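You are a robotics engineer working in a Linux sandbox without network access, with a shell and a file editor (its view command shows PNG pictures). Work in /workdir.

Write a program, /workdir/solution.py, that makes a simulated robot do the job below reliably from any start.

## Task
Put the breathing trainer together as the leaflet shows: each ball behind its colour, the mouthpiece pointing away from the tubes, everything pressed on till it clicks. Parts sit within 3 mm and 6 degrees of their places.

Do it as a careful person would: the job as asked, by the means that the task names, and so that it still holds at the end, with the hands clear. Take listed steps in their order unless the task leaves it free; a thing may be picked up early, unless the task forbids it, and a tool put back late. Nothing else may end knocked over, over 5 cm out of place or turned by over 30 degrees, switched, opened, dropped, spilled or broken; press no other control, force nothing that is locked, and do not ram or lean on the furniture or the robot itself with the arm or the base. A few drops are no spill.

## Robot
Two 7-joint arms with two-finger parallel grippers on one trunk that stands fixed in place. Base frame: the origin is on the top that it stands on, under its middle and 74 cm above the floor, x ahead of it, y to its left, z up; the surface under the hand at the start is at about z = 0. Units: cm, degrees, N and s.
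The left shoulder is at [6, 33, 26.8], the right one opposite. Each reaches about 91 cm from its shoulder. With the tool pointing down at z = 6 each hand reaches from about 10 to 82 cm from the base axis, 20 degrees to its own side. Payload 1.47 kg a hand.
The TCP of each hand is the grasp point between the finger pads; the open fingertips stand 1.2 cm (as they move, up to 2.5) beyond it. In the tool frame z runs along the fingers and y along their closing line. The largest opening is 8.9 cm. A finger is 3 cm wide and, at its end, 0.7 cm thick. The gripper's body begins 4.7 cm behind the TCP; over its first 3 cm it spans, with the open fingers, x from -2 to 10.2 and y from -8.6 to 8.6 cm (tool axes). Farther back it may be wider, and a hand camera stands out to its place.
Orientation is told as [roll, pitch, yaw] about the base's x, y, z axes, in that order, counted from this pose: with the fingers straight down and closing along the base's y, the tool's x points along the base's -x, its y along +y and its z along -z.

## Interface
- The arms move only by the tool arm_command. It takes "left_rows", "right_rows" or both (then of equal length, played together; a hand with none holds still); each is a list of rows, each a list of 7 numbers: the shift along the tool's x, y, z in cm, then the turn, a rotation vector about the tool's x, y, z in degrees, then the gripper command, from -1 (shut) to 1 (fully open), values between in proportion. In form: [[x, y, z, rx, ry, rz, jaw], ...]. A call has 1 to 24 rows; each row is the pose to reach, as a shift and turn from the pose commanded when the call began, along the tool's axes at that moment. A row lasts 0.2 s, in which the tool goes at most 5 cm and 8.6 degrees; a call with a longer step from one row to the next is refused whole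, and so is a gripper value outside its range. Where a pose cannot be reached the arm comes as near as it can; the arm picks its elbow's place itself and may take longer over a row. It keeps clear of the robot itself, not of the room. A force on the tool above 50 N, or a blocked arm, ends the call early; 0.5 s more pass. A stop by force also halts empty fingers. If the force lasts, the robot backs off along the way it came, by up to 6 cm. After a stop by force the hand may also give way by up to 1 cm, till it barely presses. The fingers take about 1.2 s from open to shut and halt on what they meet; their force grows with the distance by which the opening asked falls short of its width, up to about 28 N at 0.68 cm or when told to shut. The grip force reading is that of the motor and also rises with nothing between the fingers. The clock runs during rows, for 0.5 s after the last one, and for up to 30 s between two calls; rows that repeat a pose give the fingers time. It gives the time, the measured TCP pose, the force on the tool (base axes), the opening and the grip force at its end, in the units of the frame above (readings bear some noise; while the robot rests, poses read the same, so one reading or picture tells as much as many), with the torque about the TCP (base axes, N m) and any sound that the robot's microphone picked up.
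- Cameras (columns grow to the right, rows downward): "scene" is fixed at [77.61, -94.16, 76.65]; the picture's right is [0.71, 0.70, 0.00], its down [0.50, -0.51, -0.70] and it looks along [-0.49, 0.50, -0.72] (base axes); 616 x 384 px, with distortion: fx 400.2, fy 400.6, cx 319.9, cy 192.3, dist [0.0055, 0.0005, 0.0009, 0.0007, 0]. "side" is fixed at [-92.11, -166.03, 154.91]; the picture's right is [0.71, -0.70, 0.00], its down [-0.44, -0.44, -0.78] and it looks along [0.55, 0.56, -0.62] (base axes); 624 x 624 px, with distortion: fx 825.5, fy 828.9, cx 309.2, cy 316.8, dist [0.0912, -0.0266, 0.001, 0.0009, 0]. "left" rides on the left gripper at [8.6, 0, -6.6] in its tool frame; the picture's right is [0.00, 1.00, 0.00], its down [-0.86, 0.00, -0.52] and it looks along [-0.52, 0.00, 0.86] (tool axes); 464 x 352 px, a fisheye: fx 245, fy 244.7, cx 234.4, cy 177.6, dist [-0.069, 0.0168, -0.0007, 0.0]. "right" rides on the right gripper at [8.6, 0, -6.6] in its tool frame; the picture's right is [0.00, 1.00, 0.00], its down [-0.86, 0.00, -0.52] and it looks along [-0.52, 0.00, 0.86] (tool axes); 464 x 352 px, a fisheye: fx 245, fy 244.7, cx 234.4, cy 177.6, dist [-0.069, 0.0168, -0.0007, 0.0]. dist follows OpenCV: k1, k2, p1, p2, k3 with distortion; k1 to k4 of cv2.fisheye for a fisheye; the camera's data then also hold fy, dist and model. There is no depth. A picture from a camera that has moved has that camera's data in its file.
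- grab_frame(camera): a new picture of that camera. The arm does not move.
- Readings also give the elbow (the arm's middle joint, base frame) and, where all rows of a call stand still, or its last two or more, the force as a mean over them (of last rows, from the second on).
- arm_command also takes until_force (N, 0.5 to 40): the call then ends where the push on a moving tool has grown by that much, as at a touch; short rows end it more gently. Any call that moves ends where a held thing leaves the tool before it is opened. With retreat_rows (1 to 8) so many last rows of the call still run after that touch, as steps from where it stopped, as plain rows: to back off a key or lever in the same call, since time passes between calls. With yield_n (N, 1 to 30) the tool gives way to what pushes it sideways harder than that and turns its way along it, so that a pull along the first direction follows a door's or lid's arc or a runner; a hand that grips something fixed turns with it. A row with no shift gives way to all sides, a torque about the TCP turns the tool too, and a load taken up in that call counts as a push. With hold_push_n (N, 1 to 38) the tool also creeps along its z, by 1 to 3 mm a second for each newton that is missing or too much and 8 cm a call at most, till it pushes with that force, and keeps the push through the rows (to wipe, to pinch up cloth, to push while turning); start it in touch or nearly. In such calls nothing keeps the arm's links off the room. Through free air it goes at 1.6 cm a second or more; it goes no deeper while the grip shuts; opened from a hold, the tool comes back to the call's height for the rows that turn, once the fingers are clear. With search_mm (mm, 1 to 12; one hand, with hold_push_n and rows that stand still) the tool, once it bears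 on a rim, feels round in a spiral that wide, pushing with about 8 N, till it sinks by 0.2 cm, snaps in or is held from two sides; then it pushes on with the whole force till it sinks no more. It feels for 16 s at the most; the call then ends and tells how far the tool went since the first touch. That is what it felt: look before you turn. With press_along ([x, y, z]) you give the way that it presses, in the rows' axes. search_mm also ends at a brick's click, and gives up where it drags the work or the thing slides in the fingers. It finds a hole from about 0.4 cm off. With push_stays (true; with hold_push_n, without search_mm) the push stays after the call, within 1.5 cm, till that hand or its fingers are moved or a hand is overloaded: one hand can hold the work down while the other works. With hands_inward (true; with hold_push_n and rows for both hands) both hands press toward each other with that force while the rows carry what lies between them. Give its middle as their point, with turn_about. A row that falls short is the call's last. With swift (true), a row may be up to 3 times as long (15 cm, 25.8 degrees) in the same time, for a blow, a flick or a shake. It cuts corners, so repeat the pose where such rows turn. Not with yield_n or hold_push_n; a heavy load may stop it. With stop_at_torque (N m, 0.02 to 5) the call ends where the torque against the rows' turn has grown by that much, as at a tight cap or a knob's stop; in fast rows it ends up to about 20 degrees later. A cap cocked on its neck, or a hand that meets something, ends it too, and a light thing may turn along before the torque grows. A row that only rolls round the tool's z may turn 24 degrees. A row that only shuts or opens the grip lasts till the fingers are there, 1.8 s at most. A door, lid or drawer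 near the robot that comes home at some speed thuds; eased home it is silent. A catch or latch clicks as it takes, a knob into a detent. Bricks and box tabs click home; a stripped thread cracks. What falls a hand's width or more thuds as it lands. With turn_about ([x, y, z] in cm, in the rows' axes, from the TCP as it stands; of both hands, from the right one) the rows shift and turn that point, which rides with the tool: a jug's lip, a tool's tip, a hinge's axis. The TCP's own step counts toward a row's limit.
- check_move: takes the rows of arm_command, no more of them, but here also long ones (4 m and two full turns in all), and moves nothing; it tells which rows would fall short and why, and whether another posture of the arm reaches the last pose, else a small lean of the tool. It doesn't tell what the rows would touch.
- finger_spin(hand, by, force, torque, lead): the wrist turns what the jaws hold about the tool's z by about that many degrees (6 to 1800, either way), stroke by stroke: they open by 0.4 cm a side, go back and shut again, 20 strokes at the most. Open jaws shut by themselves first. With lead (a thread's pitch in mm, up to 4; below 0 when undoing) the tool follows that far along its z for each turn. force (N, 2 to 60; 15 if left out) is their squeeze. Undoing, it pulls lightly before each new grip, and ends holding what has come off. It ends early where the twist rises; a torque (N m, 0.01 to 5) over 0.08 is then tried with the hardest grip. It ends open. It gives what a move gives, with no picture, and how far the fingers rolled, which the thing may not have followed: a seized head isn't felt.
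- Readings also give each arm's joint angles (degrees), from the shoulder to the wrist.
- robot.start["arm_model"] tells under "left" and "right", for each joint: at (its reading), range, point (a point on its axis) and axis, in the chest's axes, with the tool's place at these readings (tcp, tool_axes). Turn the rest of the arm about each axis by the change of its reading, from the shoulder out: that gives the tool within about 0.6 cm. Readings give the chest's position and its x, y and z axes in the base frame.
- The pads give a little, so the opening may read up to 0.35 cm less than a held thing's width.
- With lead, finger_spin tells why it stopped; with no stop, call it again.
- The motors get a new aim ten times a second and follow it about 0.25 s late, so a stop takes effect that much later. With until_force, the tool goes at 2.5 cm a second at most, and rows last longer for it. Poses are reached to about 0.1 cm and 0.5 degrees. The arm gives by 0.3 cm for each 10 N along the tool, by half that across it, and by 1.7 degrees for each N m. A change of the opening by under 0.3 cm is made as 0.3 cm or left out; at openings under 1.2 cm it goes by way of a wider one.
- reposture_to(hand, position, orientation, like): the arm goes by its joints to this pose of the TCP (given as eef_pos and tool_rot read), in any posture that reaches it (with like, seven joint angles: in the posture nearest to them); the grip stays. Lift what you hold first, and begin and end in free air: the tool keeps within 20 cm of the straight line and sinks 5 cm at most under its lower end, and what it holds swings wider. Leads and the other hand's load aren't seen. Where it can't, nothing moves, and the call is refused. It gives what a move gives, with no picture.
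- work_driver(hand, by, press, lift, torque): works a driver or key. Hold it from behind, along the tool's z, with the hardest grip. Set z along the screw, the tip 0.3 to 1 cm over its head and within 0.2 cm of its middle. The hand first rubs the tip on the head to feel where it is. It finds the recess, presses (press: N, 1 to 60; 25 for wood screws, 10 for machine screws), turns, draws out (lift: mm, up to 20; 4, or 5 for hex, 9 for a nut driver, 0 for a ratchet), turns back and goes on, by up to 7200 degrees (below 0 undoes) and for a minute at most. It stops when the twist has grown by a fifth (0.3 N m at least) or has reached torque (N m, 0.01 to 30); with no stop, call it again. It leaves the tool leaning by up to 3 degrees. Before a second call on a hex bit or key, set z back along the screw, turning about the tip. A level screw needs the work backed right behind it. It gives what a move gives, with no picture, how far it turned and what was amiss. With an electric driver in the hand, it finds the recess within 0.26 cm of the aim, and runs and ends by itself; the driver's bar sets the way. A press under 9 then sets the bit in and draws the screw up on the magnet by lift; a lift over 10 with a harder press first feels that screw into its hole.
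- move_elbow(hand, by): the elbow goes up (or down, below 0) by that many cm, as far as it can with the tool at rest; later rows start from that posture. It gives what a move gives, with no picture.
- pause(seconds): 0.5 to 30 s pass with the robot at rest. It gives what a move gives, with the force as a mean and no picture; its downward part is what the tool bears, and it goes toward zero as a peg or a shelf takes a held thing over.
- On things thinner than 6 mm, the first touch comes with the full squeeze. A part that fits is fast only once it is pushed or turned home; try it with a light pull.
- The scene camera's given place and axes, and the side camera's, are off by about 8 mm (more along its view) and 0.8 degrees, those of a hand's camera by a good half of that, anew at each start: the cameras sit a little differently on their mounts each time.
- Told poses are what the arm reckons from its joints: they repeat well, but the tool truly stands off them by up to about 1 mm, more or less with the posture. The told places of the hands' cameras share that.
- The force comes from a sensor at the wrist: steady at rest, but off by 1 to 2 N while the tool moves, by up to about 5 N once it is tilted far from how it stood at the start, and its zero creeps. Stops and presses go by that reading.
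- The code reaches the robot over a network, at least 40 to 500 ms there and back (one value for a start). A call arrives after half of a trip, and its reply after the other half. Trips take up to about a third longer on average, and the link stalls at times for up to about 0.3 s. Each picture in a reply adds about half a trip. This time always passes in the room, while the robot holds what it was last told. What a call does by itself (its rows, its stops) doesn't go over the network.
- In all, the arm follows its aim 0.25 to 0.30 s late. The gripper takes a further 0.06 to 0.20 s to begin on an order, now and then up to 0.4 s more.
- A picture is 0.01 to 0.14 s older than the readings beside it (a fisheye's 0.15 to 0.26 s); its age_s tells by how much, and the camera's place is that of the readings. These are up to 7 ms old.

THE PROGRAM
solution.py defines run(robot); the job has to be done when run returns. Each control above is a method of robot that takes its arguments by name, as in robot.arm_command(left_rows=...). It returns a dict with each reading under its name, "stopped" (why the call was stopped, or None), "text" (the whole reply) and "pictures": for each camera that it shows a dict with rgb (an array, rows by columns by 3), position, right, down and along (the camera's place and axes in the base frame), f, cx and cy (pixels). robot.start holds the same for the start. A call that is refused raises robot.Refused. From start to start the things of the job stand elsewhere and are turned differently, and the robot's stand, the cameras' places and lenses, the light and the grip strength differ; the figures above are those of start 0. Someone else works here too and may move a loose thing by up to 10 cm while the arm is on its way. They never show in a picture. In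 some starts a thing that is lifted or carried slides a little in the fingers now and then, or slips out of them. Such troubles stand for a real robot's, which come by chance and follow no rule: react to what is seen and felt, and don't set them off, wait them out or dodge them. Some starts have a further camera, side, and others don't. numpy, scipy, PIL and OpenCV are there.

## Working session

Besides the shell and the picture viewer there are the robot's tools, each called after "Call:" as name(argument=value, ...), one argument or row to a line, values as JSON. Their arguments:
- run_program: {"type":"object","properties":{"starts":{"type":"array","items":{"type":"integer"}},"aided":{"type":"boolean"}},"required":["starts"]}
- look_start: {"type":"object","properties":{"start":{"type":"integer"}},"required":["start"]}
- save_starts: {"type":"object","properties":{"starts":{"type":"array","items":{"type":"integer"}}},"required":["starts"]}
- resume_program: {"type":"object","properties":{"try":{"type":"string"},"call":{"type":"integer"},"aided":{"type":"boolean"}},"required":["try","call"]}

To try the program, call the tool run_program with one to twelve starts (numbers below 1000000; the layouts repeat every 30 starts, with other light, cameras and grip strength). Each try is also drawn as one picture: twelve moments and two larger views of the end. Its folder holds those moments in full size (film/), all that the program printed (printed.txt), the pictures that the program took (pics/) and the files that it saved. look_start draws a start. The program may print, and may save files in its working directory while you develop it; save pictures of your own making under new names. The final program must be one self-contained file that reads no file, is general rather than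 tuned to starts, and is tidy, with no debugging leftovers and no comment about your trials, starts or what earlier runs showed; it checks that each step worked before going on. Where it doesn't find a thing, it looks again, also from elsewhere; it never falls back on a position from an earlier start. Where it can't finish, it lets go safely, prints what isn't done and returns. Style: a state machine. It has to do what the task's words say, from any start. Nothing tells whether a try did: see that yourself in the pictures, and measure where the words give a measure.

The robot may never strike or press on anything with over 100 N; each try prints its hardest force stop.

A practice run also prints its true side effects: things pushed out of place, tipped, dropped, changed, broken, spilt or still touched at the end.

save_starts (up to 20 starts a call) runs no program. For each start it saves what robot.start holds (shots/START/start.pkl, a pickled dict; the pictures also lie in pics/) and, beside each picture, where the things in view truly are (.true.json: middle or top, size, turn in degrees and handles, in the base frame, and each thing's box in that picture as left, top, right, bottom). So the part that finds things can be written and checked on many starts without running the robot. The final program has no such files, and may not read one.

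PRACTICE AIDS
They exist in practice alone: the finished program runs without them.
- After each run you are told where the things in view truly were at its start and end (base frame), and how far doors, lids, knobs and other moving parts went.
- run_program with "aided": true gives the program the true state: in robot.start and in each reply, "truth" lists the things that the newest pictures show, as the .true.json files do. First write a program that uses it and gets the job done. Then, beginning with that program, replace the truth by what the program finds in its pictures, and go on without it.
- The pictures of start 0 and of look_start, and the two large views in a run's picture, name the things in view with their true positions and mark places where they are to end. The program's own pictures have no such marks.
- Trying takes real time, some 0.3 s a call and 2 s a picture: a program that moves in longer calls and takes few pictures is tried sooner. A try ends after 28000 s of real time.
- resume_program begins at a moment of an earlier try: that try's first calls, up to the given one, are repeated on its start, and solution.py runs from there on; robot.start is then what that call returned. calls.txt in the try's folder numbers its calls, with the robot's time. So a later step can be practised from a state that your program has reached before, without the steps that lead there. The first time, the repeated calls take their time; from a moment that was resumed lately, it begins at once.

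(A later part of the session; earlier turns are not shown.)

```bash
cd /workdir; ls; wc -l src/*.py; cat src/f_scene.py
```

```text
dev
dump.py
dump.txt
pics
runs
shots
solution.py
src
src_v25
src_v28
src_v34
src_v36
src_v40
src_v45
start0
   143 src/a_geometry.py
   129 src/b_body.py
   156 src/c_arm.py
   355 src/d_vision.py
   124 src/e_parts.py
   340 src/f_scene.py
   397 src/g_plan.py
   500 src/h_job.py
  2144 total
# ---------------------------------------------------------------- what is on the table

TABLE_AREA = ((-6.0, -96.0), (72.0, 36.0))
SURE_TABLE = ((12.0, -48.0), (42.0, -2.0))
WIDE_PATCH = 800
TALLEST = 14.5
LEAFLET_WIDTH = 42.0
LEAFLET_TILT = 30.3
LEAFLET_LENGTH = 31.0
UNKNOWN_STANDS = [box(60, 160, 0, 27, 72, -30)]
ON_FLOOR = np.array([1.0, 1.0, 0, 0, 0, 10])
NEAR_FLOOR = ON_FLOOR + (0, 0, 0.4, 0, 0, 0)
TIPPED = NEAR_FLOOR + (0, 0, 0, 4, 4, 0)
LEAST_SEEN = 20
BALL_PAINT = -0.02
ACROSS_SIGHT = unit(np.cross(ALONG_Y, -CAMERA[:3, 3]))


def around(point, reach):
    return point[:2] - reach, point[:2] + reach


def colour_cast(views):
    """The table's colour as the camera renders it; the pictures are divided by it."""
    cells = Grid(*SURE_TABLE, 1.0).points().reshape(-1, 3)
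    samples = []
    for view in views:
        pixels = view.pixels(cells)
        pixels = pixels[view.shows(pixels) & unblocked(view.camera[:3, 3], cells, view.blockers)].astype(int)
        samples.append(view.picture["rgb"][pixels[:, 1], pixels[:, 0]] + 1.0)
    colours = np.vstack(samples)
    return np.median(colours / colours.mean(axis=1, keepdims=True), axis=0)


def bare_table(grid, views):
    """The cells that some view shows as part of the table's wide, even top."""
    (x0, y0), (x1, y1) = SURE_TABLE
    seeds = (grid.x > x0) & (grid.x < x1) & (grid.y > y0) & (grid.y < y1)
    bare, patches = np.zeros(seeds.shape, bool), []
    for view in views:
        shades = np.log(view.picture["rgb"] + 8.0).transpose(2, 0, 1)
        even = np.max([ndimage.gaussian_gradient_magnitude(shade, 1.3) for shade in shades], axis=0) < 0.016
        even &= abs(view.channel("blue")) < 0.12
        labels = ndimage.label(ndimage.binary_opening(even, iterations=2))[0]
        labels, weight = grid.project(view, labels.astype(np.float32), 0.0)
        patches.append(np.where((weight > 0.04) & (labels == labels.round()), labels, 0).astype(int))
    for labels in patches * 2:
        size, seeded, votes = (np.bincount(labels[cells & (labels > 0)], minlength=labels.max() + 1)
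                               for cells in (True, seeds, seeds | bare))
        bare |= ((votes > max(0.25 * votes.max(), 40)) | (seeded > 20) & (size > WIDE_PATCH))[labels]
    return bare


def stands(grid, bare):
    """The leaflet and other sheets that stand at the back, found as long straight borders of the bare table."""
    along = np.linspace(-0.5, 0.5, 21) * (LEAFLET_WIDTH - 2)
    end = LEAFLET_WIDTH / 2
    inner = [(x, y) for x in (0, 1, 5) for y in along]
    outer = [(x, y) for x in (-1, -2, -2) for y in along]
    for side in (1, -1):
        inner += [(x, side * (end - 1.5)) for x in range(1, 8)]
        outer += [(x, side * (end + 2)) for x in range(1, 8)]
    yaws = np.arange(-24, 25, 2)
    scores = np.array([grid.contrast(1.0 - bare, inner @ turn.T, [outer @ turn.T], 1.0)
                       for turn in rot_z(yaws)[:, :2, :2]])
    feet = []
    for x, y, layer in grid.peaks(scores * (grid.x > 33) * (grid.x < 58), 20, 0.4):
        if all(abs(y - foot[1, 3]) > LEAFLET_WIDTH for foot in feet):
            feet.append(level(x, y, 0, yaws[layer]))
    sheet = [box(12, LEAFLET_WIDTH + 2, 0, LEAFLET_LENGTH, 6)]
    found = [solid for foot in feet for solid in put(foot @ pose(turn=rot_y(LEAFLET_TILT)), sheet)]
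    return found if any(foot[1, 3] < 5 for foot in feet) else UNKNOWN_STANDS


def rest_of(kind, frame):
    axes = slice(2 if kind.form else 0, 3)
    return min(kind.rests, key=lambda rest: norm(rest.pose[2, axes] - frame[2, axes]))


def settled(kind, frame):
    """A pose, moved up or down to rest on the nearest floor."""
    floors = FLOORS[:1] if kind is BASE or kind is TRAY else FLOORS
    gaps = floors + apply(rest_of(kind, frame).pose, kind.shape[0].centre)[2] - apply(frame, kind.shape[0].centre)[2]
    return shifted(frame, UP * gaps[np.argmin(abs(gaps))])


class Thing:
    def __init__(self, kind, frame):
        self.kind, self.pose = kind, frame
        self.is_sure = False

    @property
    def centre(self):
        return apply(self.pose, self.kind.shape[0].centre)

    @property
    def is_upright(self):
        return rest_of(self.kind, self.pose) is self.kind.rests[0]

    def count_in(self, things):
        """How many of some things are of this one's kind and at its place."""
        return sum(other.kind is self.kind and norm(other.centre - self.centre) < 3.3 for other in things)


def bodies_of(things):
    return [pair for thing in things if thing.kind is not TRAY for pair in bodies_at(thing.pose, thing.kind.shape)]


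class Scene:
    """Where things are, as far as that is known. Seated parts ride on the base."""

    def __init__(self):
        self.grid = Grid(*TABLE_AREA, 0.75)
        self.bare = np.zeros(self.grid.x.shape, bool)
        self.stands = UNKNOWN_STANDS
        self.loose = []
        self.seated = []
        self.pegs = []
        self.last_seen = {}
        self.mirages = []

    def of_kind(self, kind):
        return [thing for thing in self.loose if thing.kind is kind]

    def riders(self, thing):
        return [Thing(step.kind, thing.pose @ step.seat) for step in self.seated if thing.kind is BASE]

    def things(self, *without):
        return [one for thing in self.loose if thing not in without for one in (thing, *self.riders(thing))]

    def solids_of_things(self, *without):
        things = self.things(*without)
        pegs = self.pegs if any(thing.kind is TRAY for thing in things) else []
        return pegs + [solid for thing in things for solid in put(thing.pose, thing.kind.solids)]

    def solids(self, *without):
        return ROBOT_SOLIDS + self.stands + self.solids_of_things(*without)

    def overhead(self):
        """The obstacles for moves that pass over everything on the table, wherever it may be by now."""
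        return Obstacles(ROBOT_SOLIDS + self.stands + [box(300, 300, -5, TALLEST)])

    def blockers(self, *without):
        return bodies_of(self.things(*without))

    def supposing(self, thing, frame):
        """The scene as it would be with a thing at another pose."""
        scene = copy(self)
        scene.loose = [Thing(one.kind, frame) if one is thing else one for one in self.loose]
        return scene

    def add(self, thing):
        """Notes a thing; the table under it counts as bare for when it has gone."""
        self.loose.append(thing)
        self.bare |= Obstacles(put(thing.pose, thing.kind.solids)).distance(self.grid.points(0.5)) < 2.5

    def take(self, thing):
        """Notes that a thing is in the hand. A tube that stood on the tray leaves its peg bare."""
        self.loose.remove(thing)
        if thing.kind is TUBE and thing.is_upright and thing.pose[2, 3] > TRAY_TOP / 2:
            self.pegs += put(thing.pose, [cylinder(1.2, 0, 1.4)])

    def forget(self, thing):
        self.loose.remove(thing)
        if thing.kind is TRAY:
            self.pegs = []
        if thing.is_sure or thing.kind.name not in self.last_seen:
            self.last_seen[thing.kind.name] = thing.centre
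        if not thing.is_sure:
            self.mirages.append(thing)

    def clearance(self, without):
        """For each cell: how far it is from anything that stands on the table, and from the table's edge."""
        to_unknown = ndimage.distance_transform_edt(np.pad(self.bare, 1))[1:-1, 1:-1] * self.grid.cell
        return np.minimum(to_unknown, Obstacles(self.solids(without)).distance(self.grid.points(0.5)))

    def map_table(self, views):
        self.bare |= bare_table(self.grid, views)
        self.stands = stands(self.grid, self.bare)

    def fit(self, thing, views, spans):
        """Fits a thing to the views nearest to it; it may shift on its floor and turn about the vertical.

        Two or more views also tell which floor that is, and how far a fallen thing is tipped.
        """
        kind, rest = thing.kind, rest_of(thing.kind, thing.pose)
        shape, spins = rest.shape or kind.shape, (1, 1, 1, 1, 1, rest.period > 0)
        nearest = sorted(views, key=lambda view: apart(view.camera, thing.pose))[:3]
        blockers = bodies_of(self.things(thing) + self.riders(thing))
        if len(views) == 1 and kind is not BASE:
            return fit_shape(shape, thing.pose, nearest, ON_FLOOR * spins, blockers, spans)
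        freedom = NEAR_FLOOR * spins if thing.is_upright else TIPPED
        free = fit_shape(shape, thing.pose, nearest, freedom, blockers, spans)
        if not believable(kind, free, 0.6):
            return free
        resting = fit_shape(shape, settled(kind, free.pose), nearest, ON_FLOOR * spins, blockers, spans[-2:])
        return free._replace(pose=resting.pose)

    def track(self, thing, views):
        """Corrects a thing's pose by the views; False if the last of them should show it there and does not."""
        fit = self.fit(thing, views[-1:], (10, 5, 2))
        if not believable(thing.kind, fit, 0.85):
            shows_faintly = believable(thing.kind, fit, 0.65) and apart(fit.pose, thing.pose) < 0.5
            return thing.is_sure and (shows_faintly or fit.seen < LEAST_SEEN)
        if len(views) > 1:
            joint = self.fit(thing, views, (6, 3, 2))
            fit = joint if joint.score > 0.75 * fit.score else fit
        thing.pose, thing.is_sure = fit.pose, True
        return True

    def has_room(self, thing):
        """Whether a thing can be at its pose without reaching into another or lying under a stand."""
        others = Obstacles(ROBOT_SOLIDS + self.solids_of_things(*self.of_kind(TRAY)))
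        outer = skin(put(thing.pose, thing.kind.solids))
        inner = outer + (thing.centre - outer) * 0.2
        return others.distance(inner).min() > -0.2 and np.median(Obstacles(self.stands).distance(inner)) > -0.5

    def on_pegs(self, views):
        """Fits of a tube on each place where the tray may have a peg, by the view that shows it best."""
        tubes = [Thing(TUBE, tray.pose @ level(*peg, TRAY_TOP)) for tray in self.of_kind(TRAY) for peg in PEG_PLACES]
        return [max((self.fit(tube, [view], (6, 4, 2)) for view in views), key=merit) for tube in tubes]

    def spot(self, kind, views, area):
        """The things of a kind that the views show and that are not noted yet, the likeliest first."""
        fits = [self.fit(Thing(kind, guess), views, (6, 4, 2)) for rest in kind.rests for floor in rest.floors
                for guess in likely_poses(rest.shape or kind.shape, rest, floor, views, self.blockers(), area)]
        fits = (self.on_pegs(views) if kind is TUBE else []) + sorted(fits, key=standing, reverse=True)
        found = []
        for fit in fits:
            thing = Thing(kind, fit.pose)
            if not thing.count_in(self.things() + found) and self.has_room(thing):
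                if believable(kind, fit):
                    found.append(thing)
                elif believable(kind, fit, 0.6) and kind is not TUBE:
                    self.last_seen.setdefault(kind.name, thing.centre)
        return [thing for thing in found if thing.count_in(self.mirages) < 2]

    def study(self, thing, views):
        """Finds out afresh how a thing lies; False if the views do not show it at about its place."""
        kind = thing.kind
        self.loose.remove(thing)
        guesses = [level(*thing.centre[:2], floor, yaw) @ rest.pose
                   for rest in kind.rests for floor in rest.floors for yaw in range(0, rest.period or 1, 30)]
        guesses += [thing.pose, *(other.pose for other in self.spot(kind, views, around(thing.centre, 5)))]
        fits = [self.fit(Thing(kind, guess), views, (12, 8, 4, 2)) for guess in guesses]
        fits = [fit for fit in fits if believable(kind, fit) and thing.count_in([Thing(kind, fit.pose)])]
        self.loose.append(thing)
        if fits:
            thing.pose, thing.is_sure = max(fits, key=standing).pose, True
        return bool(fits)

    def update(self, views, area, wanted):
        """Brings an area up to date: forgets what has gone, and looks for what is missing of each kind."""
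        for kind, count in wanted if views else ():
            for thing in self.of_kind(kind):
                if (area[0] < thing.centre[:2]).all() and (thing.centre[:2] < area[1]).all():
                    fit = self.fit(thing, views, (6, 4, 2))
                    if fit.seen > 1.5 * LEAST_SEEN and fit.score < kind.least_score / 2:
                        self.forget(thing)
            missing = count - len(self.of_kind(kind))
            for thing in self.spot(kind, views, area)[:missing] if missing > 0 else ():
                self.add(thing)

    def shows_in_seat(self, step, views):
        """Whether the views show a step's part in its seat, straight and the right way round."""
        kind, seat = step.kind, self.of_kind(BASE)[0].pose @ step.seat
        if kind.form == "ball":
            points = apply(seat, np.vstack([circle(0.3, 0.3), circle(0.6, 0.3)]))
            return any(np.median(read(view.channel("paint"), view.pixels(points))) > BALL_PAINT for view in views)
        blockers = [pair for pair in self.blockers() if not np.allclose(pair[0], seat)]
        fit = fit_shape(kind.shape, seat, views, (0.2, 0.2, 0.3, 2, 2, 0 if kind.form else 4), blockers, (5, 3, 2))
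        miss = step_between(seat, fit.pose)
        return believable(kind, fit, 0.75) and norm(miss[:2]) < 0.5 and norm(miss[3:]) < 6


def merit(fit):
    return fit.score if fit.seen >= LEAST_SEEN else 0.0


def standing(fit):
    """Of two ways that a thing may lie, the one that explains more of what is seen stands higher."""
    return merit(fit) * (2 + fit.cues)


def believable(kind, fit, strictness=1.0):
    return merit(fit) > kind.least_score * strictness


class Hold:
    """How a part sits in the fingers: its pose in the tool's frame.

    The camera sees it a little off that pose. This bias is learnt from a first view, before the part is lifted.
    """

    def __init__(self, route, frame, view, blockers):
        self.kind, self.grip, self.pose, self.bias = route.kind, route.grip, frame, np.eye(4)
        self.shape = self.kind.held_shape or self.kind.shape
        first = self._fit(view, blockers, (0.3, 0.2, 0.3, 1, 1, 0 if self.kind.form else 1))
        self.first_score, self.was_seen = first.score, believable(self.kind, first)
        if self.was_seen:
            self.bias = first.pose @ inv(frame)
        self.first_match = self._match(view, blockers) or 1.0

    def _match(self, view, blockers):
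        """The share of the part's edges that are still in their place in the picture; None if they are hidden."""
        frame, hits = view.tool @ self.bias @ self.pose, []
        for piece in self.shape[:1] if self.kind is TUBE else self.shape:
            _, pixels, normals = edge_samples(piece, self.shape, frame, view, blockers)
            if piece.channel and len(pixels):
                hits += list(abs(edge_offsets(view, piece, pixels, normals, 3)) < 1.2)
        return np.mean(hits) if len(hits) > 10 else None

    def _fit(self, view, blockers, freedom, slide=np.eye(4), spans=(6, 3, 2)):
        middle = view.tool @ pose(apply(self.bias @ self.pose, self.grip.point))
        guess = middle @ slide @ inv(middle) @ view.tool @ self.bias @ self.pose
        pivot = middle @ pose(turn=rot_y(bearing(self.pose[(2, 0), 2])))
        turns = self.kind.form != "ball"
        fit = fit_shape(self.shape, guess, [view], np.multiply(freedom, (1, 1, 1, turns, turns, turns)),
                        blockers, spans, pivot)
        return fit._replace(pose=inv(view.tool) @ fit.pose)

    def update(self, view, blockers, in_doubt):
        """Follows a slide between the pads, if the view clearly shows one or there is cause for doubt."""
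        match = self._match(view, blockers)
        if match is None or not in_doubt and match > self.first_match * (0.4 if self.kind is TUBE else 0.8):
            return
        least_slide = 0.15 if match > self.first_match * 0.4 else 0.05
        freedom = (0.15, 0, 0.15, 0, 1.5, 3 * self.grip.rolls)
        best = self._fit(view, blockers, freedom, spans=(10, 5, 2))
        if best.seen >= LEAST_SEEN and best.score < 0.7 * self.first_score:
            for far, tip in product((0, -0.5, 0.5, -1, 1, -1.5, 1.5), (0, -10, 10, -22, 22)):
                fit = self._fit(view, blockers, freedom, pose(far * ACROSS_SIGHT, rot_y(tip)), (10, 5, 2))
                if believable(self.kind, fit) and fit.score > max(best.score + 0.05, 0.8 * self.first_score):
                    best = fit
        frame, marks = inv(self.bias) @ best.pose, [(0, 0, 0), self.grip.point, self.shape[-1].centre]
        slide = norm(apply(frame, marks) - apply(self.pose, marks), axis=1).max()
        if believable(self.kind, best) and slide > least_slide:
            self.pose = frame
```

```bash
cd /workdir; cat src/e_parts.py; cat /tmp/h.py; cat dev/mk_mou.py
```

```text
# ---------------------------------------------------------------- the parts

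# A way to lie: the pose on the table, the turn after which it looks the same, the heights of the surfaces
# to look on, and what shows of the part then, if that is not its shape.
Rest = namedtuple("Rest", "pose period floors shape", defaults=((0.0,), None))
# A way to be held. closing is None for any diameter; sink is how far the fingertips pass the point;
# rolls tells that the part's turn about its own axis matters, and that the pads do not fix it.
Grip = namedtuple("Grip", "point closing width sink rolls", defaults=(False,))
# rests: upright first, then ever harder to get up from; grips: the one that seats the part first;
# least_score: what a fit must reach to be believed; form: "round", "ball" or None;
# entry: how deep the part goes into its seat; force: what it takes to make it click;
# hint: whether a part that bears on its seat's rim must go toward that point (1) or away from it (-1);
# held_shape: what shows of it between the fingers, if that is not its shape.
Kind = namedtuple("Kind", "name shape solids rests least_score grips form entry force hint held_shape",
                  defaults=((), None, 0.0, 0.0, 0, None))

COLOURS = ("red", "yellow", "green")
SOCKETS = ((-4.9, 2.4), (-1.1, 2.4), (2.7, 2.4))
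DOTS = ((-4.9, -0.2), (-1.11, -0.2), (2.28, -0.2))
DOT_TOP = 1.67
PORT = (4.8, -3.0)
POST = (5.7, 2.4)
PEG_PLACES = tuple(product((-6.0, 0.0, 6.0), (-4.0, 4.0)))
PLATE_TOP = 1.46
TRAY_TOP = 0.65
FLOORS = np.array([0.0, TRAY_TOP, PLATE_TOP])
ALONG_X, ALONG_Y, ALONG_Z = np.eye(3)


def drum(*levels):
    """The rings of a round body, from (radius, height) pairs."""
    return [circle(radius, z) for radius, z in levels]


def dome(radius, z, height, angles):
    return [(radius * np.cos(angle), z + height * np.sin(angle)) for angle in np.radians(angles)]


def oval(half_width, half_height, distance):
    """A ring of the mouthpiece's spout."""
    return apply(pose((0, 0, 2.03), rot_vector((82, 0, 0))), circle(1, distance) * (half_width, half_height, 1))


def fallen(kind, *turns, period=360):
    """A kind with more rests: turned over by some rotation vectors, and touching the table."""
    cloud = np.vstack([piece.ends[0] for piece in kind.shape if isinstance(piece, Body)])
    frames = [pose(turn=rot_vector(turn)) @ pose(-kind.shape[0].centre) for turn in turns]
    return kind._replace(rests=kind.rests + [
        Rest(shifted(frame, -UP * apply(frame, cloud)[:, 2].min()), period) for frame in frames])


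BASE = Kind(
    "base",
    [Body([corners((-7.54, 7.54), (-5.34, 5.34), (0.45, PLATE_TOP))], "blue"),
     Body([corners((-0.75, 0.75), (-1.25, 1.25), (PLATE_TOP, 13.03)) + (*POST, 0)], "blue"),
     Body([circle(0.5, z, *POST) for z in (13.0, 13.7)], "blue"),
     Ring("spot", "dark", circle(0.91, 2.7, *PORT)),
     *(Ring("spot", "paint", circle(0.42, DOT_TOP, *dot)) for dot in DOTS)],
    [box(15.2, 10.8, 0, 1.5), box(11.2, 3.6, 0, 2.1, *SOCKETS[1]), cylinder(1.35, 0, 2.7, *PORT),
     box(1.6, 2.7, 0, 13.7, *POST)],
    [Rest(level(), 180)], 0.55, [Grip((*POST, 10.5), ALONG_Y, 2.6, 1.5)])
TRAY = Kind(
    "tray", [Body([corners((-9, 9), (-7, 7), (0, TRAY_TOP))], "white")], [box(18, 14, 0, 0.6)],
    [Rest(level(), 180)], 0.45)
TUBE = fallen(Kind(
    "tube",
    [Body(drum((1.35, 0), (1.35, 11.5)), "tint", clear=True), Ring("line", "ink", circle(1.42, 10.42)),
     Ring("arc", "ink", circle(1.42, 1.08))],
    [cylinder(1.4, 0, 11.5)],
    [Rest(level(), 0, (TRAY_TOP, 0.0), [Ring("line", "ink", circle(1.42, 10.42))])], 0.42,
    [Grip((0, 0, 10.5), None, 2.8, 2.2), *(Grip((0, 0, z), None, 2.8, 0.5) for z in (9.5, 5.75, 2.0))],
    "round", 0.65, 17, -1,
    [Ring("line", "shade", circle(1.42, 10.42)), Ring("arc", "shade", circle(1.42, 1.08))]),
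    (0, 90, 0), period=180)
BALLS = {colour: Kind(
    colour + " ball", [Body(drum(*dome(1.02, 0, 1.02, np.arange(-82.5, 90, 15))), colour)],
    [cylinder(1.05, -1.05, 1.05)], [Rest(level(z=1.05), 0, (TRAY_TOP, 0.0))], 0.6,
    [Grip((0, 0, 0), None, 2.1, 0.5)], "ball") for colour in COLOURS}
COVER = fallen(Kind(
    "cover",
    [Body([corners((-7.07, 7.07), (-1.96, 1.96), (0, 1.8))], "blue"),
     *(Ring("spot", "dark", circle(1.55, 0, x)[::-1]) for x, _ in SOCKETS),
     Ring("spot", "white", circle(0.82, 1.8, POST[0]))],
    [box(14.2, 4, 0, 1.8)], [Rest(level(), 180)], 0.6,
    [Grip((0, 0, 0.9), ALONG_Y, 4.0, 0.6), *(Grip((x, 0, 0.9), ALONG_Y, 4.0, 0.3) for x in (-5.2, 5.2)),
     *(Grip((x, 0, 0.9), ALONG_Z, 1.8, 1.0) for x in (-5.2, 5.2))], None, 0.65, 21),
    *np.outer((90, -90, 180), ALONG_Y), *np.outer((90, -90), ALONG_X), period=180)
FILTER = fallen(Kind(
    "filter",
    [Body(drum((1.86, 1.45), (1.86, 2.72)), "white"), Body(drum((0.87, 0), (0.87, 1.5)), "white"),
     Body(drum((0.74, 2.7), (0.74, 3.85))), Ring("bottom", "band", circle(1.86, 1.8)),
     Ring("top", "band", circle(1.86, 2.2)), Ring("spot", "dark", circle(0.52, 3.85))],
    [cylinder(1.9, 1.3, 2.6), cylinder(0.86, 0, 3.85)], [Rest(level(), 0)], 0.5,
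    [Grip((0, 0, 1.92), None, 3.8, 1.0)], "round", 1.1, 17, -1),
    *np.outer((55, 126, 180, 90), ALONG_Y))
MOUTHPIECE = fallen(Kind(
    "mouthpiece",
    [Body(drum((1.22, 0), *dome(1.22, 2.4, 0.69, (0, 20, 40, 60, 80))), "orange"),
     Body([oval(1.07, 0.54, 0.3), oval(0.95, 0.44, 3.15)], "orange"),
     Body([oval(1.1, 0.59, 3.15), oval(1.1, 0.59, 3.35)], "orange"), Ring("spot", "shade", oval(0.83, 0.33, 3.35))],
    [cylinder(1.25, 0, 3.1), box(2.2, 3.4, 1.5, 3.05, 0, -1.7)], [Rest(level(), 360)], 0.5,
    [Grip((0, 0, 1.5), ALONG_X, 2.5, 1.0, True), Grip((0, -1.05, 2.2), ALONG_Y, 4.6, 0.6),
     Grip((0, 0, 1.5), ALONG_Z, 3.1, 0.6), Grip((0, 0, 1.5), None, 2.5, 0.8)], None, 1.0, 12, 1),
    (41, 0, 0), *np.outer((94, -94, 148, -148, 180), ALONG_Y))


class Step:
    """A step of the leaflet: a part's seat in the base's frame, and the pose at which it is let go."""

    def __init__(self, name, kind, seat, drop=0.0):
        self.name, self.kind, self.seat, self.release = name, kind, seat, shifted(seat, UP * drop)


def leaflet_steps(colours):
    """The steps in their order, given the colours of the dots in front of the sockets."""
    columns = list(zip(colours, SOCKETS))
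    return [
        *(Step(f"tube behind the {colour} dot", TUBE, level(*socket, 1.65)) for colour, socket in columns),
        *(Step(f"{colour} ball", BALLS[colour], level(*socket, 2.7), 11.5) for colour, socket in columns),
        Step("cover", COVER, level(0, POST[1], 12.5)),
        Step("filter", FILTER, level(*PORT, 1.55)),
        Step("mouthpiece", MOUTHPIECE, level(*PORT, 4.4))]


import sys; sys.path.insert(0,'/workdir/dev')
from replay import *
run='045_start255'; V=views_of(run)
F=level(31.12,-44.98,1.55,0)
v0=V[372]; 
th=Thing(MOUTHPIECE,level(30,-45,0,90)); sc=Scene(); sc.loose.append(th); sc.track(th,[V[n] for n in V if 359<n<372]); print(th.pose[:3,3],yaw(th.pose))
g=MOUTHPIECE.grips[0]; hold=inv(v0.tool)@th.pose; hold=shifted(hold,apply(hold,g.point)*(0,-1,0))
h=Hold(Route(MOUTHPIECE,g,None,None,0),hold,v0,[]); print(h.first_score,h.first_match)
ims=[]
for n in (375,378,381,388,395,402,410,418,421,427):
    v=V[n]; R=[]
    for far,tip in product((0,-.5,.5,-1,1),(0,-10,10,-22,22,-34,34)):
        f=h._fit(v,[],(0.15,0,0.15,0,1.5,3),pose(far*ACROSS_SIGHT,rot_y(tip)),(10,5,2)); fr=inv(h.bias)@f.pose
        R.append((round(f.score,2),far,tip,np.r_[apply(fr,g.point)-apply(hold,g.point),np.degrees(Rotation.from_matrix(fr[:3,:3]@hold[:3,:3].T).as_rotvec())],f))
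    R.sort(key=lambda r:-r[0]); print(n,*[r[:4] for r in R[:3]],sep='\n   ')
    ims.append(draw(v,[(h.shape,v.tool@R[0][4].pose)],4,450))
    h.update(v,[],False)
mont(ims,4,'/tmp/m.png')
from replay import *
out=[]
for d in sorted(glob.glob('/workdir/runs/04[1-9]*/log.txt')):
    run=d.split('/')[-2]; txt=open(d).read().split('\n'); V=None; cur=None
    for l in txt:
        m=re.match(r"   plan \('([a-z ]+)', (\w+).*?'\[(.*?)\]'",l)
        if m: name,seat=m[1],m[2]=='True'
        m=re.match(r'PICK call (\d+)',l)
        if m: n0=int(m[1]); cur=None
        m=re.match(r'   track mouthpiece True .* at \[(.*?)\]',l)
        if m: at=np.array(m[1].split(),float)
        if l.startswith('   hold0') and name=='mouthpiece' and seat:
            V=V or views_of(run); ns=[n for n in V if n>n0][:3]
            cur=dict(run=run,at=at,pick=[V[n] for n in ns[:2]],first=V[ns[2]],held=[],touched=[]); touched=False; out.append(cur)
        if l.startswith('   bear'): touched=True
        m=re.match(r'   hold .* n (\d+)$',l)
        if m and cur: cur['held'].append(V[int(m[1])]); cur['touched'].append(touched)
E=[]
for e in out:
    best=None
    for y in range(0,360,20):
        F=level(*e['at'][:2],0,y)@pose((0,1.05,0)); f=fit_shape(MOUTHPIECE.shape,F,e['pick'],ON_FLOOR,(),(12,6,3,2))
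        if not best or f.score>best.score: best=f
    if best.score<.6: print('skip',e['run'],best.score); continue
    pk=lambda v:(v.picture,v.gap,v.n)
    l=e['first'].lens
    E.append(dict(run=e['run'],pose=best.pose,lens=(l.mount,l.offset,l.cast),first=pk(e['first']),held=[pk(v) for v in e['held']],touched=e['touched']))
pickle.dump(E,open('/tmp/mou.pkl','wb')); print(len(E))
```

```bash
cd /workdir; cat src/d_vision.py; cat dev/replay.py
```

```text
# ---------------------------------------------------------------- pictures and fitting shapes to them

# How to get a channel from a white-balanced picture, the least step at an edge, and the least value inside it.
Channel = namedtuple("Channel", "formula step inside", defaults=(-np.inf,))
CHANNELS = {
    "blue": Channel(lambda r, g, b: b - r, 0.10, 0.15),
    "tint": Channel(lambda r, g, b: (b - r).clip(-0.02, 0.16), 0.025),
    "ink": Channel(lambda r, g, b: 0.85 * b - 1.15 * r, 0.035),
    "shade": Channel(lambda r, g, b: -(r + g) / 2, 0.06),
    "red": Channel(lambda r, g, b: r - g - 1.5 * (g - b).clip(0), 0.10, 0.15),
    "orange": Channel(lambda r, g, b: np.minimum(2 * (r - g) - (g - b).clip(0), 2.5 * (g - b)), 0.10, 0.12),
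    "yellow": Channel(lambda r, g, b: np.minimum(g - b - 0.6 * (r - g).clip(0), r - b), 0.07, 0.10),
    "green": Channel(lambda r, g, b: g - np.maximum(r, b), 0.06, 0.08),
    "paint": Channel(lambda r, g, b: np.maximum(r, g) - b, 0.12),
    "band": Channel(lambda r, g, b: g - r, 0.04),
    "white": Channel(lambda r, g, b: np.minimum(np.minimum(r, g), b), 0.10),
    "dark": Channel(lambda r, g, b: -b, 0.12),
}
SEEN_THROUGH_TUBES = ("ink", "red", "yellow", "green")
LOST_AGAINST_BLUE = ("tint", "ink")


class Lens:
    """What is learnt about the hand camera: its true seat on the mount, and its colour cast."""

    def __init__(self, start):
        self.mount = inv(tool_pose(start, "right")) @ told_camera(start["pictures"]["right"])
        self.offset = np.eye(4)
        self.cast = np.ones(3)


def told_camera(picture):
    axes = np.c_[picture["right"], picture["down"], picture["along"]]
    return pose(picture["position"], Rotation.from_matrix(axes).as_matrix())


class View:
    """A picture of the hand camera. Its blockers are the (pose, body) pairs of the hand."""

    def __init__(self, picture, lens, gap):
        self.picture, self.lens = picture, lens
        self.told = told_camera(picture)
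        self.tool = self.told @ inv(lens.mount)
        self.blockers = [(self.tool, body) for body in hand_bodies(round(gap, 1))]
        lit = ndimage.binary_opening(picture["rgb"].max(axis=2) < 22, iterations=3, border_value=1) == 0
        self.usable = ndimage.binary_erosion(lit, iterations=5).astype(np.float32)
        self.channels = {}

    @property
    def camera(self):
        return self.told @ self.lens.offset

    def channel(self, name):
        key = name, *self.lens.cast
        if key not in self.channels:
            rgb = (self.picture["rgb"] / self.lens.cast).astype(np.float32)
            rgb /= np.median(rgb[self.usable > 0].mean(axis=1))
            self.channels[key] = CHANNELS[name].formula(*rgb.transpose(2, 0, 1))
        return self.channels[key]

    def channel_without(self, name, blockers):
        """A channel in which the blockers that stand out in it are painted over like the table."""
        image = self.channel(name).copy()
        shade = float(np.median(image[self.usable > 0]))
        for frame, body in blockers:
            if body.stands_out_in(name):
                outline = self.pixels(apply(frame, np.vstack([*body.ends, sum(body.ends) / 2])))
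                cv2.fillConvexPoly(image, cv2.convexHull(outline.round().astype(np.int32)), shade)
        return image

    def pixels(self, points, camera=None):
        x, y, z = np.moveaxis(apply(inv(self.camera if camera is None else camera), points), -1, 0)
        aside = np.hypot(x, y) + 1e-9
        angle = np.minimum(np.arctan2(aside, z), 1.6)
        scale = angle * np.polyval([*self.picture["dist"][::-1], 1], angle ** 2) / aside
        return np.stack([self.picture["f"] * x * scale + self.picture["cx"],
                         self.picture["fy"] * y * scale + self.picture["cy"]], axis=-1)

    def shows(self, pixels):
        return read(self.usable, pixels) > 0.99


def read(image, pixels):
    """An image's values at some places between its pixels; 0 outside."""
    places = np.moveaxis(pixels, -1, 0)[::-1]
    return ndimage.map_coordinates(image, places, order=1, prefilter=False)


class Body:
    """A convex piece of a thing. With a channel, its outline is an edge to look for."""

    ridge = False

    def __init__(self, cloud, channel=None, clear=False):
        hull = ConvexHull(np.vstack(cloud))
        self.channel, self.clear = channel, clear
        self.planes = np.unique(hull.equations.round(5), axis=0)
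        self.centre = hull.points[hull.vertices].mean(axis=0)
        self.size = norm(hull.points - self.centre, axis=1).max()
        face, corner = np.nonzero(hull.neighbors > np.arange(len(hull.neighbors))[:, None])
        self.faces = hull.equations[face], hull.equations[hull.neighbors[face, corner]]
        self.ends = [hull.points[hull.simplices[face, (corner + k) % 3]] for k in (1, 2)]

    def stands_out_in(self, channel):
        return bool(channel) and (self.channel == channel or self.channel == "blue" and channel in LOST_AGAINST_BLUE)

    def edges(self, eye):
        """The two ends and the outward direction of each piece of the outline."""
        on_outline = (self.faces[0] @ np.r_[eye, 1] > 0) != (self.faces[1] @ np.r_[eye, 1] > 0)
        first, second = (ends[on_outline] for ends in self.ends)
        outward = unit(np.cross(second - first, first - eye))
        return first, second, outward * np.sign(((first - self.centre) * outward).sum(axis=1))[:, None]

    def met_at(self, eye, points, grown):
        """Where the rays from the eye to some points enter the body: 1 at the point, infinite if never."""
        rays = points - eye
        result = np.full(len(points), np.inf)
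        near = norm(np.cross(unit(rays), self.centre - eye), axis=1) < self.size + 2 * abs(grown)
        if near.any():
            slope = rays[near] @ self.planes[:, :3].T + 1e-12
            crossing = (grown - self.planes @ np.r_[eye, 1]) / slope
            enter = np.where(slope < 0, crossing, -np.inf).max(axis=1)
            leave = np.where(slope > 0, crossing, np.inf).min(axis=1)
            result[near] = np.where((enter < leave) & (leave > 0), enter, np.inf)
        return result


class Ring:
    """A loop on a thing: the rim of a flat "spot", a band's "top" or "bottom", a thin "line" or its near "arc"."""

    def __init__(self, style, channel, points):
        self.channel, self.ridge = channel, style in ("line", "arc")
        self.centre, self.points = points.mean(axis=0), points
        radial = unit(points - self.centre)
        axial = unit(np.cross(np.roll(radial, 1, axis=0), radial))
        self.outward = {"top": axial, "bottom": -axial}.get(style, radial)
        self.facing = {"spot": axial, "line": None}.get(style, radial)
        self.least_facing = 0.4 if style in ("top", "bottom") else 0.2

    def edges(self, eye):
        seen = slice(None)
        if self.facing is not None:
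            seen = (unit(eye - self.points) * self.facing).sum(axis=1) > self.least_facing
        return self.points[seen], np.roll(self.points, 1, axis=0)[seen], self.outward[seen]


def corners(xs, ys, zs):
    return np.array([(x, y, z) for x in xs for y in ys for z in zs], float)


@lru_cache(maxsize=None)
def hand_bodies(gap):
    half, tip = gap / 2, tip_reach(gap)
    width = (-PAD_HALF_WIDTH, PAD_HALF_WIDTH)
    bodies = [Body([corners((-2.2, 2.2), (-5, 5), (-4.7, -9))])]
    for side in (1, -1):
        root = corners(width, (side * half, side * (half + 1.8)), (tip - 3.8,))
        bodies.append(Body([root, corners(width, (side * half, side * (half + 0.8)), (tip,))]))
        bodies.append(Body([root, corners(width, (side * 0.8, side * (4.9 + 0.81 * half)), (-3.2 - 0.67 * half, -8))]))
    return bodies


def unblocked(eye, points, blockers, channel=None, grown=0.15):
    """Which points are neither hidden by a blocker nor seen against one that looks alike."""
    free = np.ones(len(points), bool)
    for frame, body in blockers:
        blends = body.stands_out_in(channel)
        if blends or not (body.clear and channel in SEEN_THROUGH_TUBES):
            to_body = inv(frame)
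            met = body.met_at(apply(to_body, eye), apply(to_body, points), grown)
            free &= met > (1e9 if blends else 1 - 2 * abs(grown) / norm(points - eye, axis=1))
    return free


def bodies_at(frame, shape):
    return [(frame, piece) for piece in shape if isinstance(piece, Body)]


def edge_points(piece, shape, eye, spacing):
    """Points on a piece's edge as seen from the eye, a given angle apart, with the ways along and out."""
    first, second, outward = piece.edges(eye)
    if not len(first):
        return first, second, outward
    lengths = np.r_[0, norm(unit(first - eye) - unit(second - eye), axis=1).cumsum()]
    count = int(np.clip(lengths[-1] / spacing, 10, 120))
    along = np.interp((np.arange(count) + 0.5) / count * lengths[-1], lengths, np.arange(len(lengths)))
    index = along.astype(int)
    direction = second[index] - first[index]
    points = first[index] + direction * (along - index)[:, None]
    own = [pair for pair in bodies_at(np.eye(4), shape) if pair[1] is not piece]
    keep = unblocked(eye, points, own, piece.channel, -0.04 if isinstance(piece, Ring) else 0.03)
    return points[keep], unit(direction)[keep], outward[index][keep]


def edge_samples(piece, shape, frame, view, blockers):
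    """Points on a piece's edge that the view shows: in the thing's frame, in the picture, and their normals."""
    eye = view.camera[:3, 3]
    points, direction, outward = edge_points(piece, shape, apply(inv(frame), eye), 0.01)
    here, ahead, outside = view.pixels(apply(frame, [points, points + 0.01 * direction, points + 0.01 * outward]))
    normals = unit((ahead - here)[:, ::-1] * (1, -1))
    normals *= np.where(((outside - here) * normals).sum(axis=1) < 0, -1, 1)[:, None]
    keep = view.shows(here) & unblocked(eye, apply(frame, points), view.blockers + blockers, piece.channel)
    return points[keep], here[keep], normals[keep]


def edge_offsets(view, piece, pixels, normals, span):
    """How far along each normal the edge lies in the picture; NaN where there is none."""
    steps = np.arange(-span - 4, span + 4.1, 0.5)
    profiles = read(view.channel(piece.channel), pixels[:, None] + normals[:, None] * steps[:, None])
    if piece.ridge:
        smooth = ndimage.gaussian_filter1d(profiles, 1.8, axis=1, mode="nearest")
        flanks = np.roll(smooth, 7, axis=1), np.roll(smooth, -7, axis=1)
        is_line = smooth - np.maximum(*flanks) > 0.3 * (smooth - np.minimum(*flanks))
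        response = (smooth - sum(flanks) / 2) * np.where(ndimage.maximum_filter1d(is_line, 3, axis=1), 1.5, 0)
    else:
        response = -ndimage.gaussian_filter1d(profiles, 1.6, axis=1, order=1, mode="nearest") * 5
    before, middle, after = response[:, 7:-9], response[:, 8:-8], response[:, 9:-7]
    peaks = (middle >= before) & (middle > after) & (middle > CHANNELS[piece.channel].step)
    peaks &= profiles[:, 4:-12] > CHANNELS[piece.channel].inside
    best = np.argmax(peaks * middle * (1 - 0.6 * (steps[8:-8] / span) ** 2), axis=1)
    before, middle, after, found = (a[np.arange(len(best)), best] for a in (before, middle, after, peaks))
    fraction = 0.25 * (before - after) / np.minimum(before - 2 * middle + after, -1e-9)
    return np.where(found, steps[8:-8][best] + fraction, np.nan)


def small_move(values):
    return pose(values[:3], rot_vector(values[3:]))


# score: the share of the expected edges that were found in place; seen: how many points were tried;
# cues: in how many channels the edges were found.
Fit = namedtuple("Fit", "pose score seen cues", defaults=(0.0, 0, 0))


def fit_shape(shape, guess, views, freedom, blockers=(), spans=(8, 4, 2), pivot=None, calibrate=False):
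    """Moves a shape till its edges lie on those in the views.

    freedom tells how far it is expected to shift along and turn about the pivot's axes.
    With calibrate, the camera's seat on its mount is corrected as well.
    """
    if pivot is None:
        pivot = pose(apply(guess, shape[0].centre))
    if not views:
        return Fit(guess)
    lens = views[0].lens
    spread = np.r_[freedom, np.array([0.4, 0.4, 0.4, 0.5, 0.5, 0.5]) * calibrate]
    scales = np.diag(spread)[:, spread > 0]
    values, first_offset = np.zeros(scales.shape[1]), lens.offset

    def poses(values):
        change = scales @ values
        return pivot @ small_move(change[:6]) @ inv(pivot) @ guess, first_offset @ small_move(change[6:])

    def misses(values):
        frame, offset = poses(values)
        return np.concatenate([((view.pixels(apply(frame, points), view.told @ offset) - found) * normals).sum(axis=1)
                               for view, points, found, normals in matches])

    for span in spans:
        frame, matches, owners = poses(values)[0], [], []
        for view in views:
            parts = []
            for number, piece in enumerate(shape):
                if piece.channel:
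                    points, pixels, normals = edge_samples(piece, shape, frame, view, list(blockers))
                    if len(points):
                        offsets = edge_offsets(view, piece, pixels, normals, span)
                        parts.append((points, pixels + normals * offsets[:, None], normals))
                        owners += [number] * len(points)
            if parts:
                matches.append((view, *map(np.vstack, zip(*parts))))
        if len(owners) < 8:
            return Fit(guess)
        for _ in range(3):
            miss = misses(values)
            slopes = np.nan_to_num([(misses(values + 1e-3 * e) - miss) * 1e3 for e in np.eye(len(values))]).T
            miss = np.nan_to_num(miss)
            weighted = slopes.T / (1 + (4 * miss / span) ** 2)
            values = values - np.linalg.solve(weighted @ slopes + np.eye(len(values)), weighted @ miss + values)
        lens.offset = poses(values)[1]
    ranges = np.concatenate([norm(apply(frame, points) - view.camera[:3, 3], axis=1) for view, points, _, _ in matches])
    hits = np.bincount(owners, np.nan_to_num(abs(misses(values)), nan=9) < np.maximum(1.0, 20 / ranges))
    tried = np.bincount(owners).clip(1e-9)
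    score = np.exp(np.average(np.log(0.15 + hits / tried), weights=np.sqrt(tried))) - 0.15
    cues = {piece.channel for piece in compress(shape, hits / tried > 0.5)}
    return Fit(poses(values)[0], score, len(owners), len(cues))


class Grid:
    """Square cells over a part of the table."""

    def __init__(self, low, high, cell):
        self.cell = cell
        self.x, self.y = np.meshgrid(np.arange(low[0], high[0], cell), np.arange(low[1], high[1], cell), indexing="ij")

    def points(self, z=0.0):
        return np.dstack([self.x, self.y, np.full(self.x.shape, z)])

    def sample(self, values, points):
        """The values of the cells at some points."""
        return read(values, (points[..., 1::-1] - (self.y[0, 0], self.x[0, 0])) / self.cell)

    def project(self, view, image, z):
        """An image laid on the level plane at a height, and how well the view shows each cell."""
        points, eye = self.points(z), view.camera[:3, 3]
        pixels = view.pixels(points)
        shown = view.shows(pixels)
        shown[shown] = unblocked(eye, points[shown], view.blockers)
        return read(image, pixels), shown * (30 / norm(points - eye, axis=2)) ** 4

    def contrast(self, image, inner, outers, enough):
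        """For a stencil at each cell: the share of its inner points that stand out from their outer ones."""
        steps = np.round(np.array([inner, *outers]) / self.cell).astype(int)
        edge, (rows, columns) = abs(steps).max(), image.shape
        padded = np.pad(image, edge, mode="edge")
        total = np.zeros(image.shape, np.float32)
        for group in steps.transpose(1, 0, 2) + edge:
            inside, *outside = (padded[i:i + rows, j:j + columns] for i, j in group)
            total += (inside - np.maximum(outside[0], outside[-1])).clip(-enough / 4, enough)
        return total / (enough * len(inner))

    def peaks(self, scores, count, least):
        """The (x, y, layer) of the highest separate peaks in a stack of score maps."""
        best = scores.max(axis=0)
        rows, columns = np.nonzero((best == ndimage.maximum_filter(best, int(3 / self.cell))) & (best > least))
        order = np.argsort(-best[rows, columns])[:count]
        return [(self.x[i, j], self.y[i, j], scores[:, i, j].argmax()) for i, j in zip(rows[order], columns[order])]


def likely_poses(shape, rest, floor, views, blockers, area):
    """Poses at which the pictures, laid on a level plane, show the outline that the shape has from above."""
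    piece = shape[0]
    eye = apply(inv(rest.pose), 100 * UP)
    edges = [edge_points(other, shape, eye, 0.003) for other in shape if other.channel == piece.channel]
    points, _, outward = (np.vstack(arrays) for arrays in zip(*edges))
    chosen = np.linspace(0, len(points) - 1, min(len(points), 24)).astype(int)
    points, outward = apply(rest.pose, points[chosen]), unit(outward[chosen] @ rest.pose[:2, :3].T)
    depths = (0, -0.3, 0.3) if piece.ridge else (-0.6, 1.2)
    grid = Grid(*area, 0.12 if piece.ridge else 0.35)
    stencil = np.array([points[:, :2] + depth * outward for depth in depths])
    yaws = np.arange(0, rest.period, 10 if rest.period == 180 else 20) if rest.period else [0]
    scores, weights = np.zeros((len(yaws), *grid.x.shape)), 0.03
    for view in views:
        image = view.channel_without(piece.channel, blockers)
        image, weight = grid.project(view, image, floor + np.median(points[:, 2]))
        if weight.max() > 0.05:
            weights = weights + weight
            for layer, yaw in zip(scores, yaws):
                inner, *outers = stencil @ rot_z(yaw)[:2, :2].T
                layer += weight * grid.contrast(image, inner, outers, 2 * CHANNELS[piece.channel].step)
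    turns = (0, 180) if rest.period == 180 else (0,)
    return [level(x, y, floor, yaws[layer] + turn) @ rest.pose
            for x, y, layer in grid.peaks(scores / weights, 6 if piece.ridge else 4, 0.25) for turn in turns]


from vis import *
from truthscene import true_thing
KN={'tube':'clear tube','cover':'trainer cover','filter':'air filter','base':'trainer base'}
def episodes(run):
    """(kind name, [pick views], [held views]) from a log"""
    V=views_of(run); txt=open(f'/workdir/runs/{run}/log.txt').read().split('\n'); out=[]; cur=None
    for i,l in enumerate(txt):
        m=re.match(r"   plan \('([a-z ]+)'",l)
        if m: name=m[1]
        m=re.match(r'PICK call (\d+)',l)
        if m: n0=int(m[1])
        if l.startswith('   hold0'):
            ns=[n for n in V if n>n0][:3]; cur=(name,[V[n] for n in ns[:2]],[V[ns[2]]]); out.append(cur)
        m=re.match(r'   hold .* n (\d+)$',l)
        if m: cur[2].append(V[int(m[1])])
    return out
def near_true(v,name):
    T=true(v,KN.get(name,name))
    return min(T,key=lambda t:norm(apply(inv(v.tool),t['centre'])-(0,0,4))) if T else None
def true_blockers(v,but):
    out=[]
    for t in v.truth:
        th=t is not but and true_thing(t)
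        if th and th.kind is not TRAY: out+=bodies_at(th.pose,th.kind.shape)
    return out
def common(run):
    E=np.array([m.split() for m in re.findall(r'track base True .* err \[(.*?)\]',open(f'/workdir/runs/{run}/log.txt').read())],float)
    return np.median(E,0)
```

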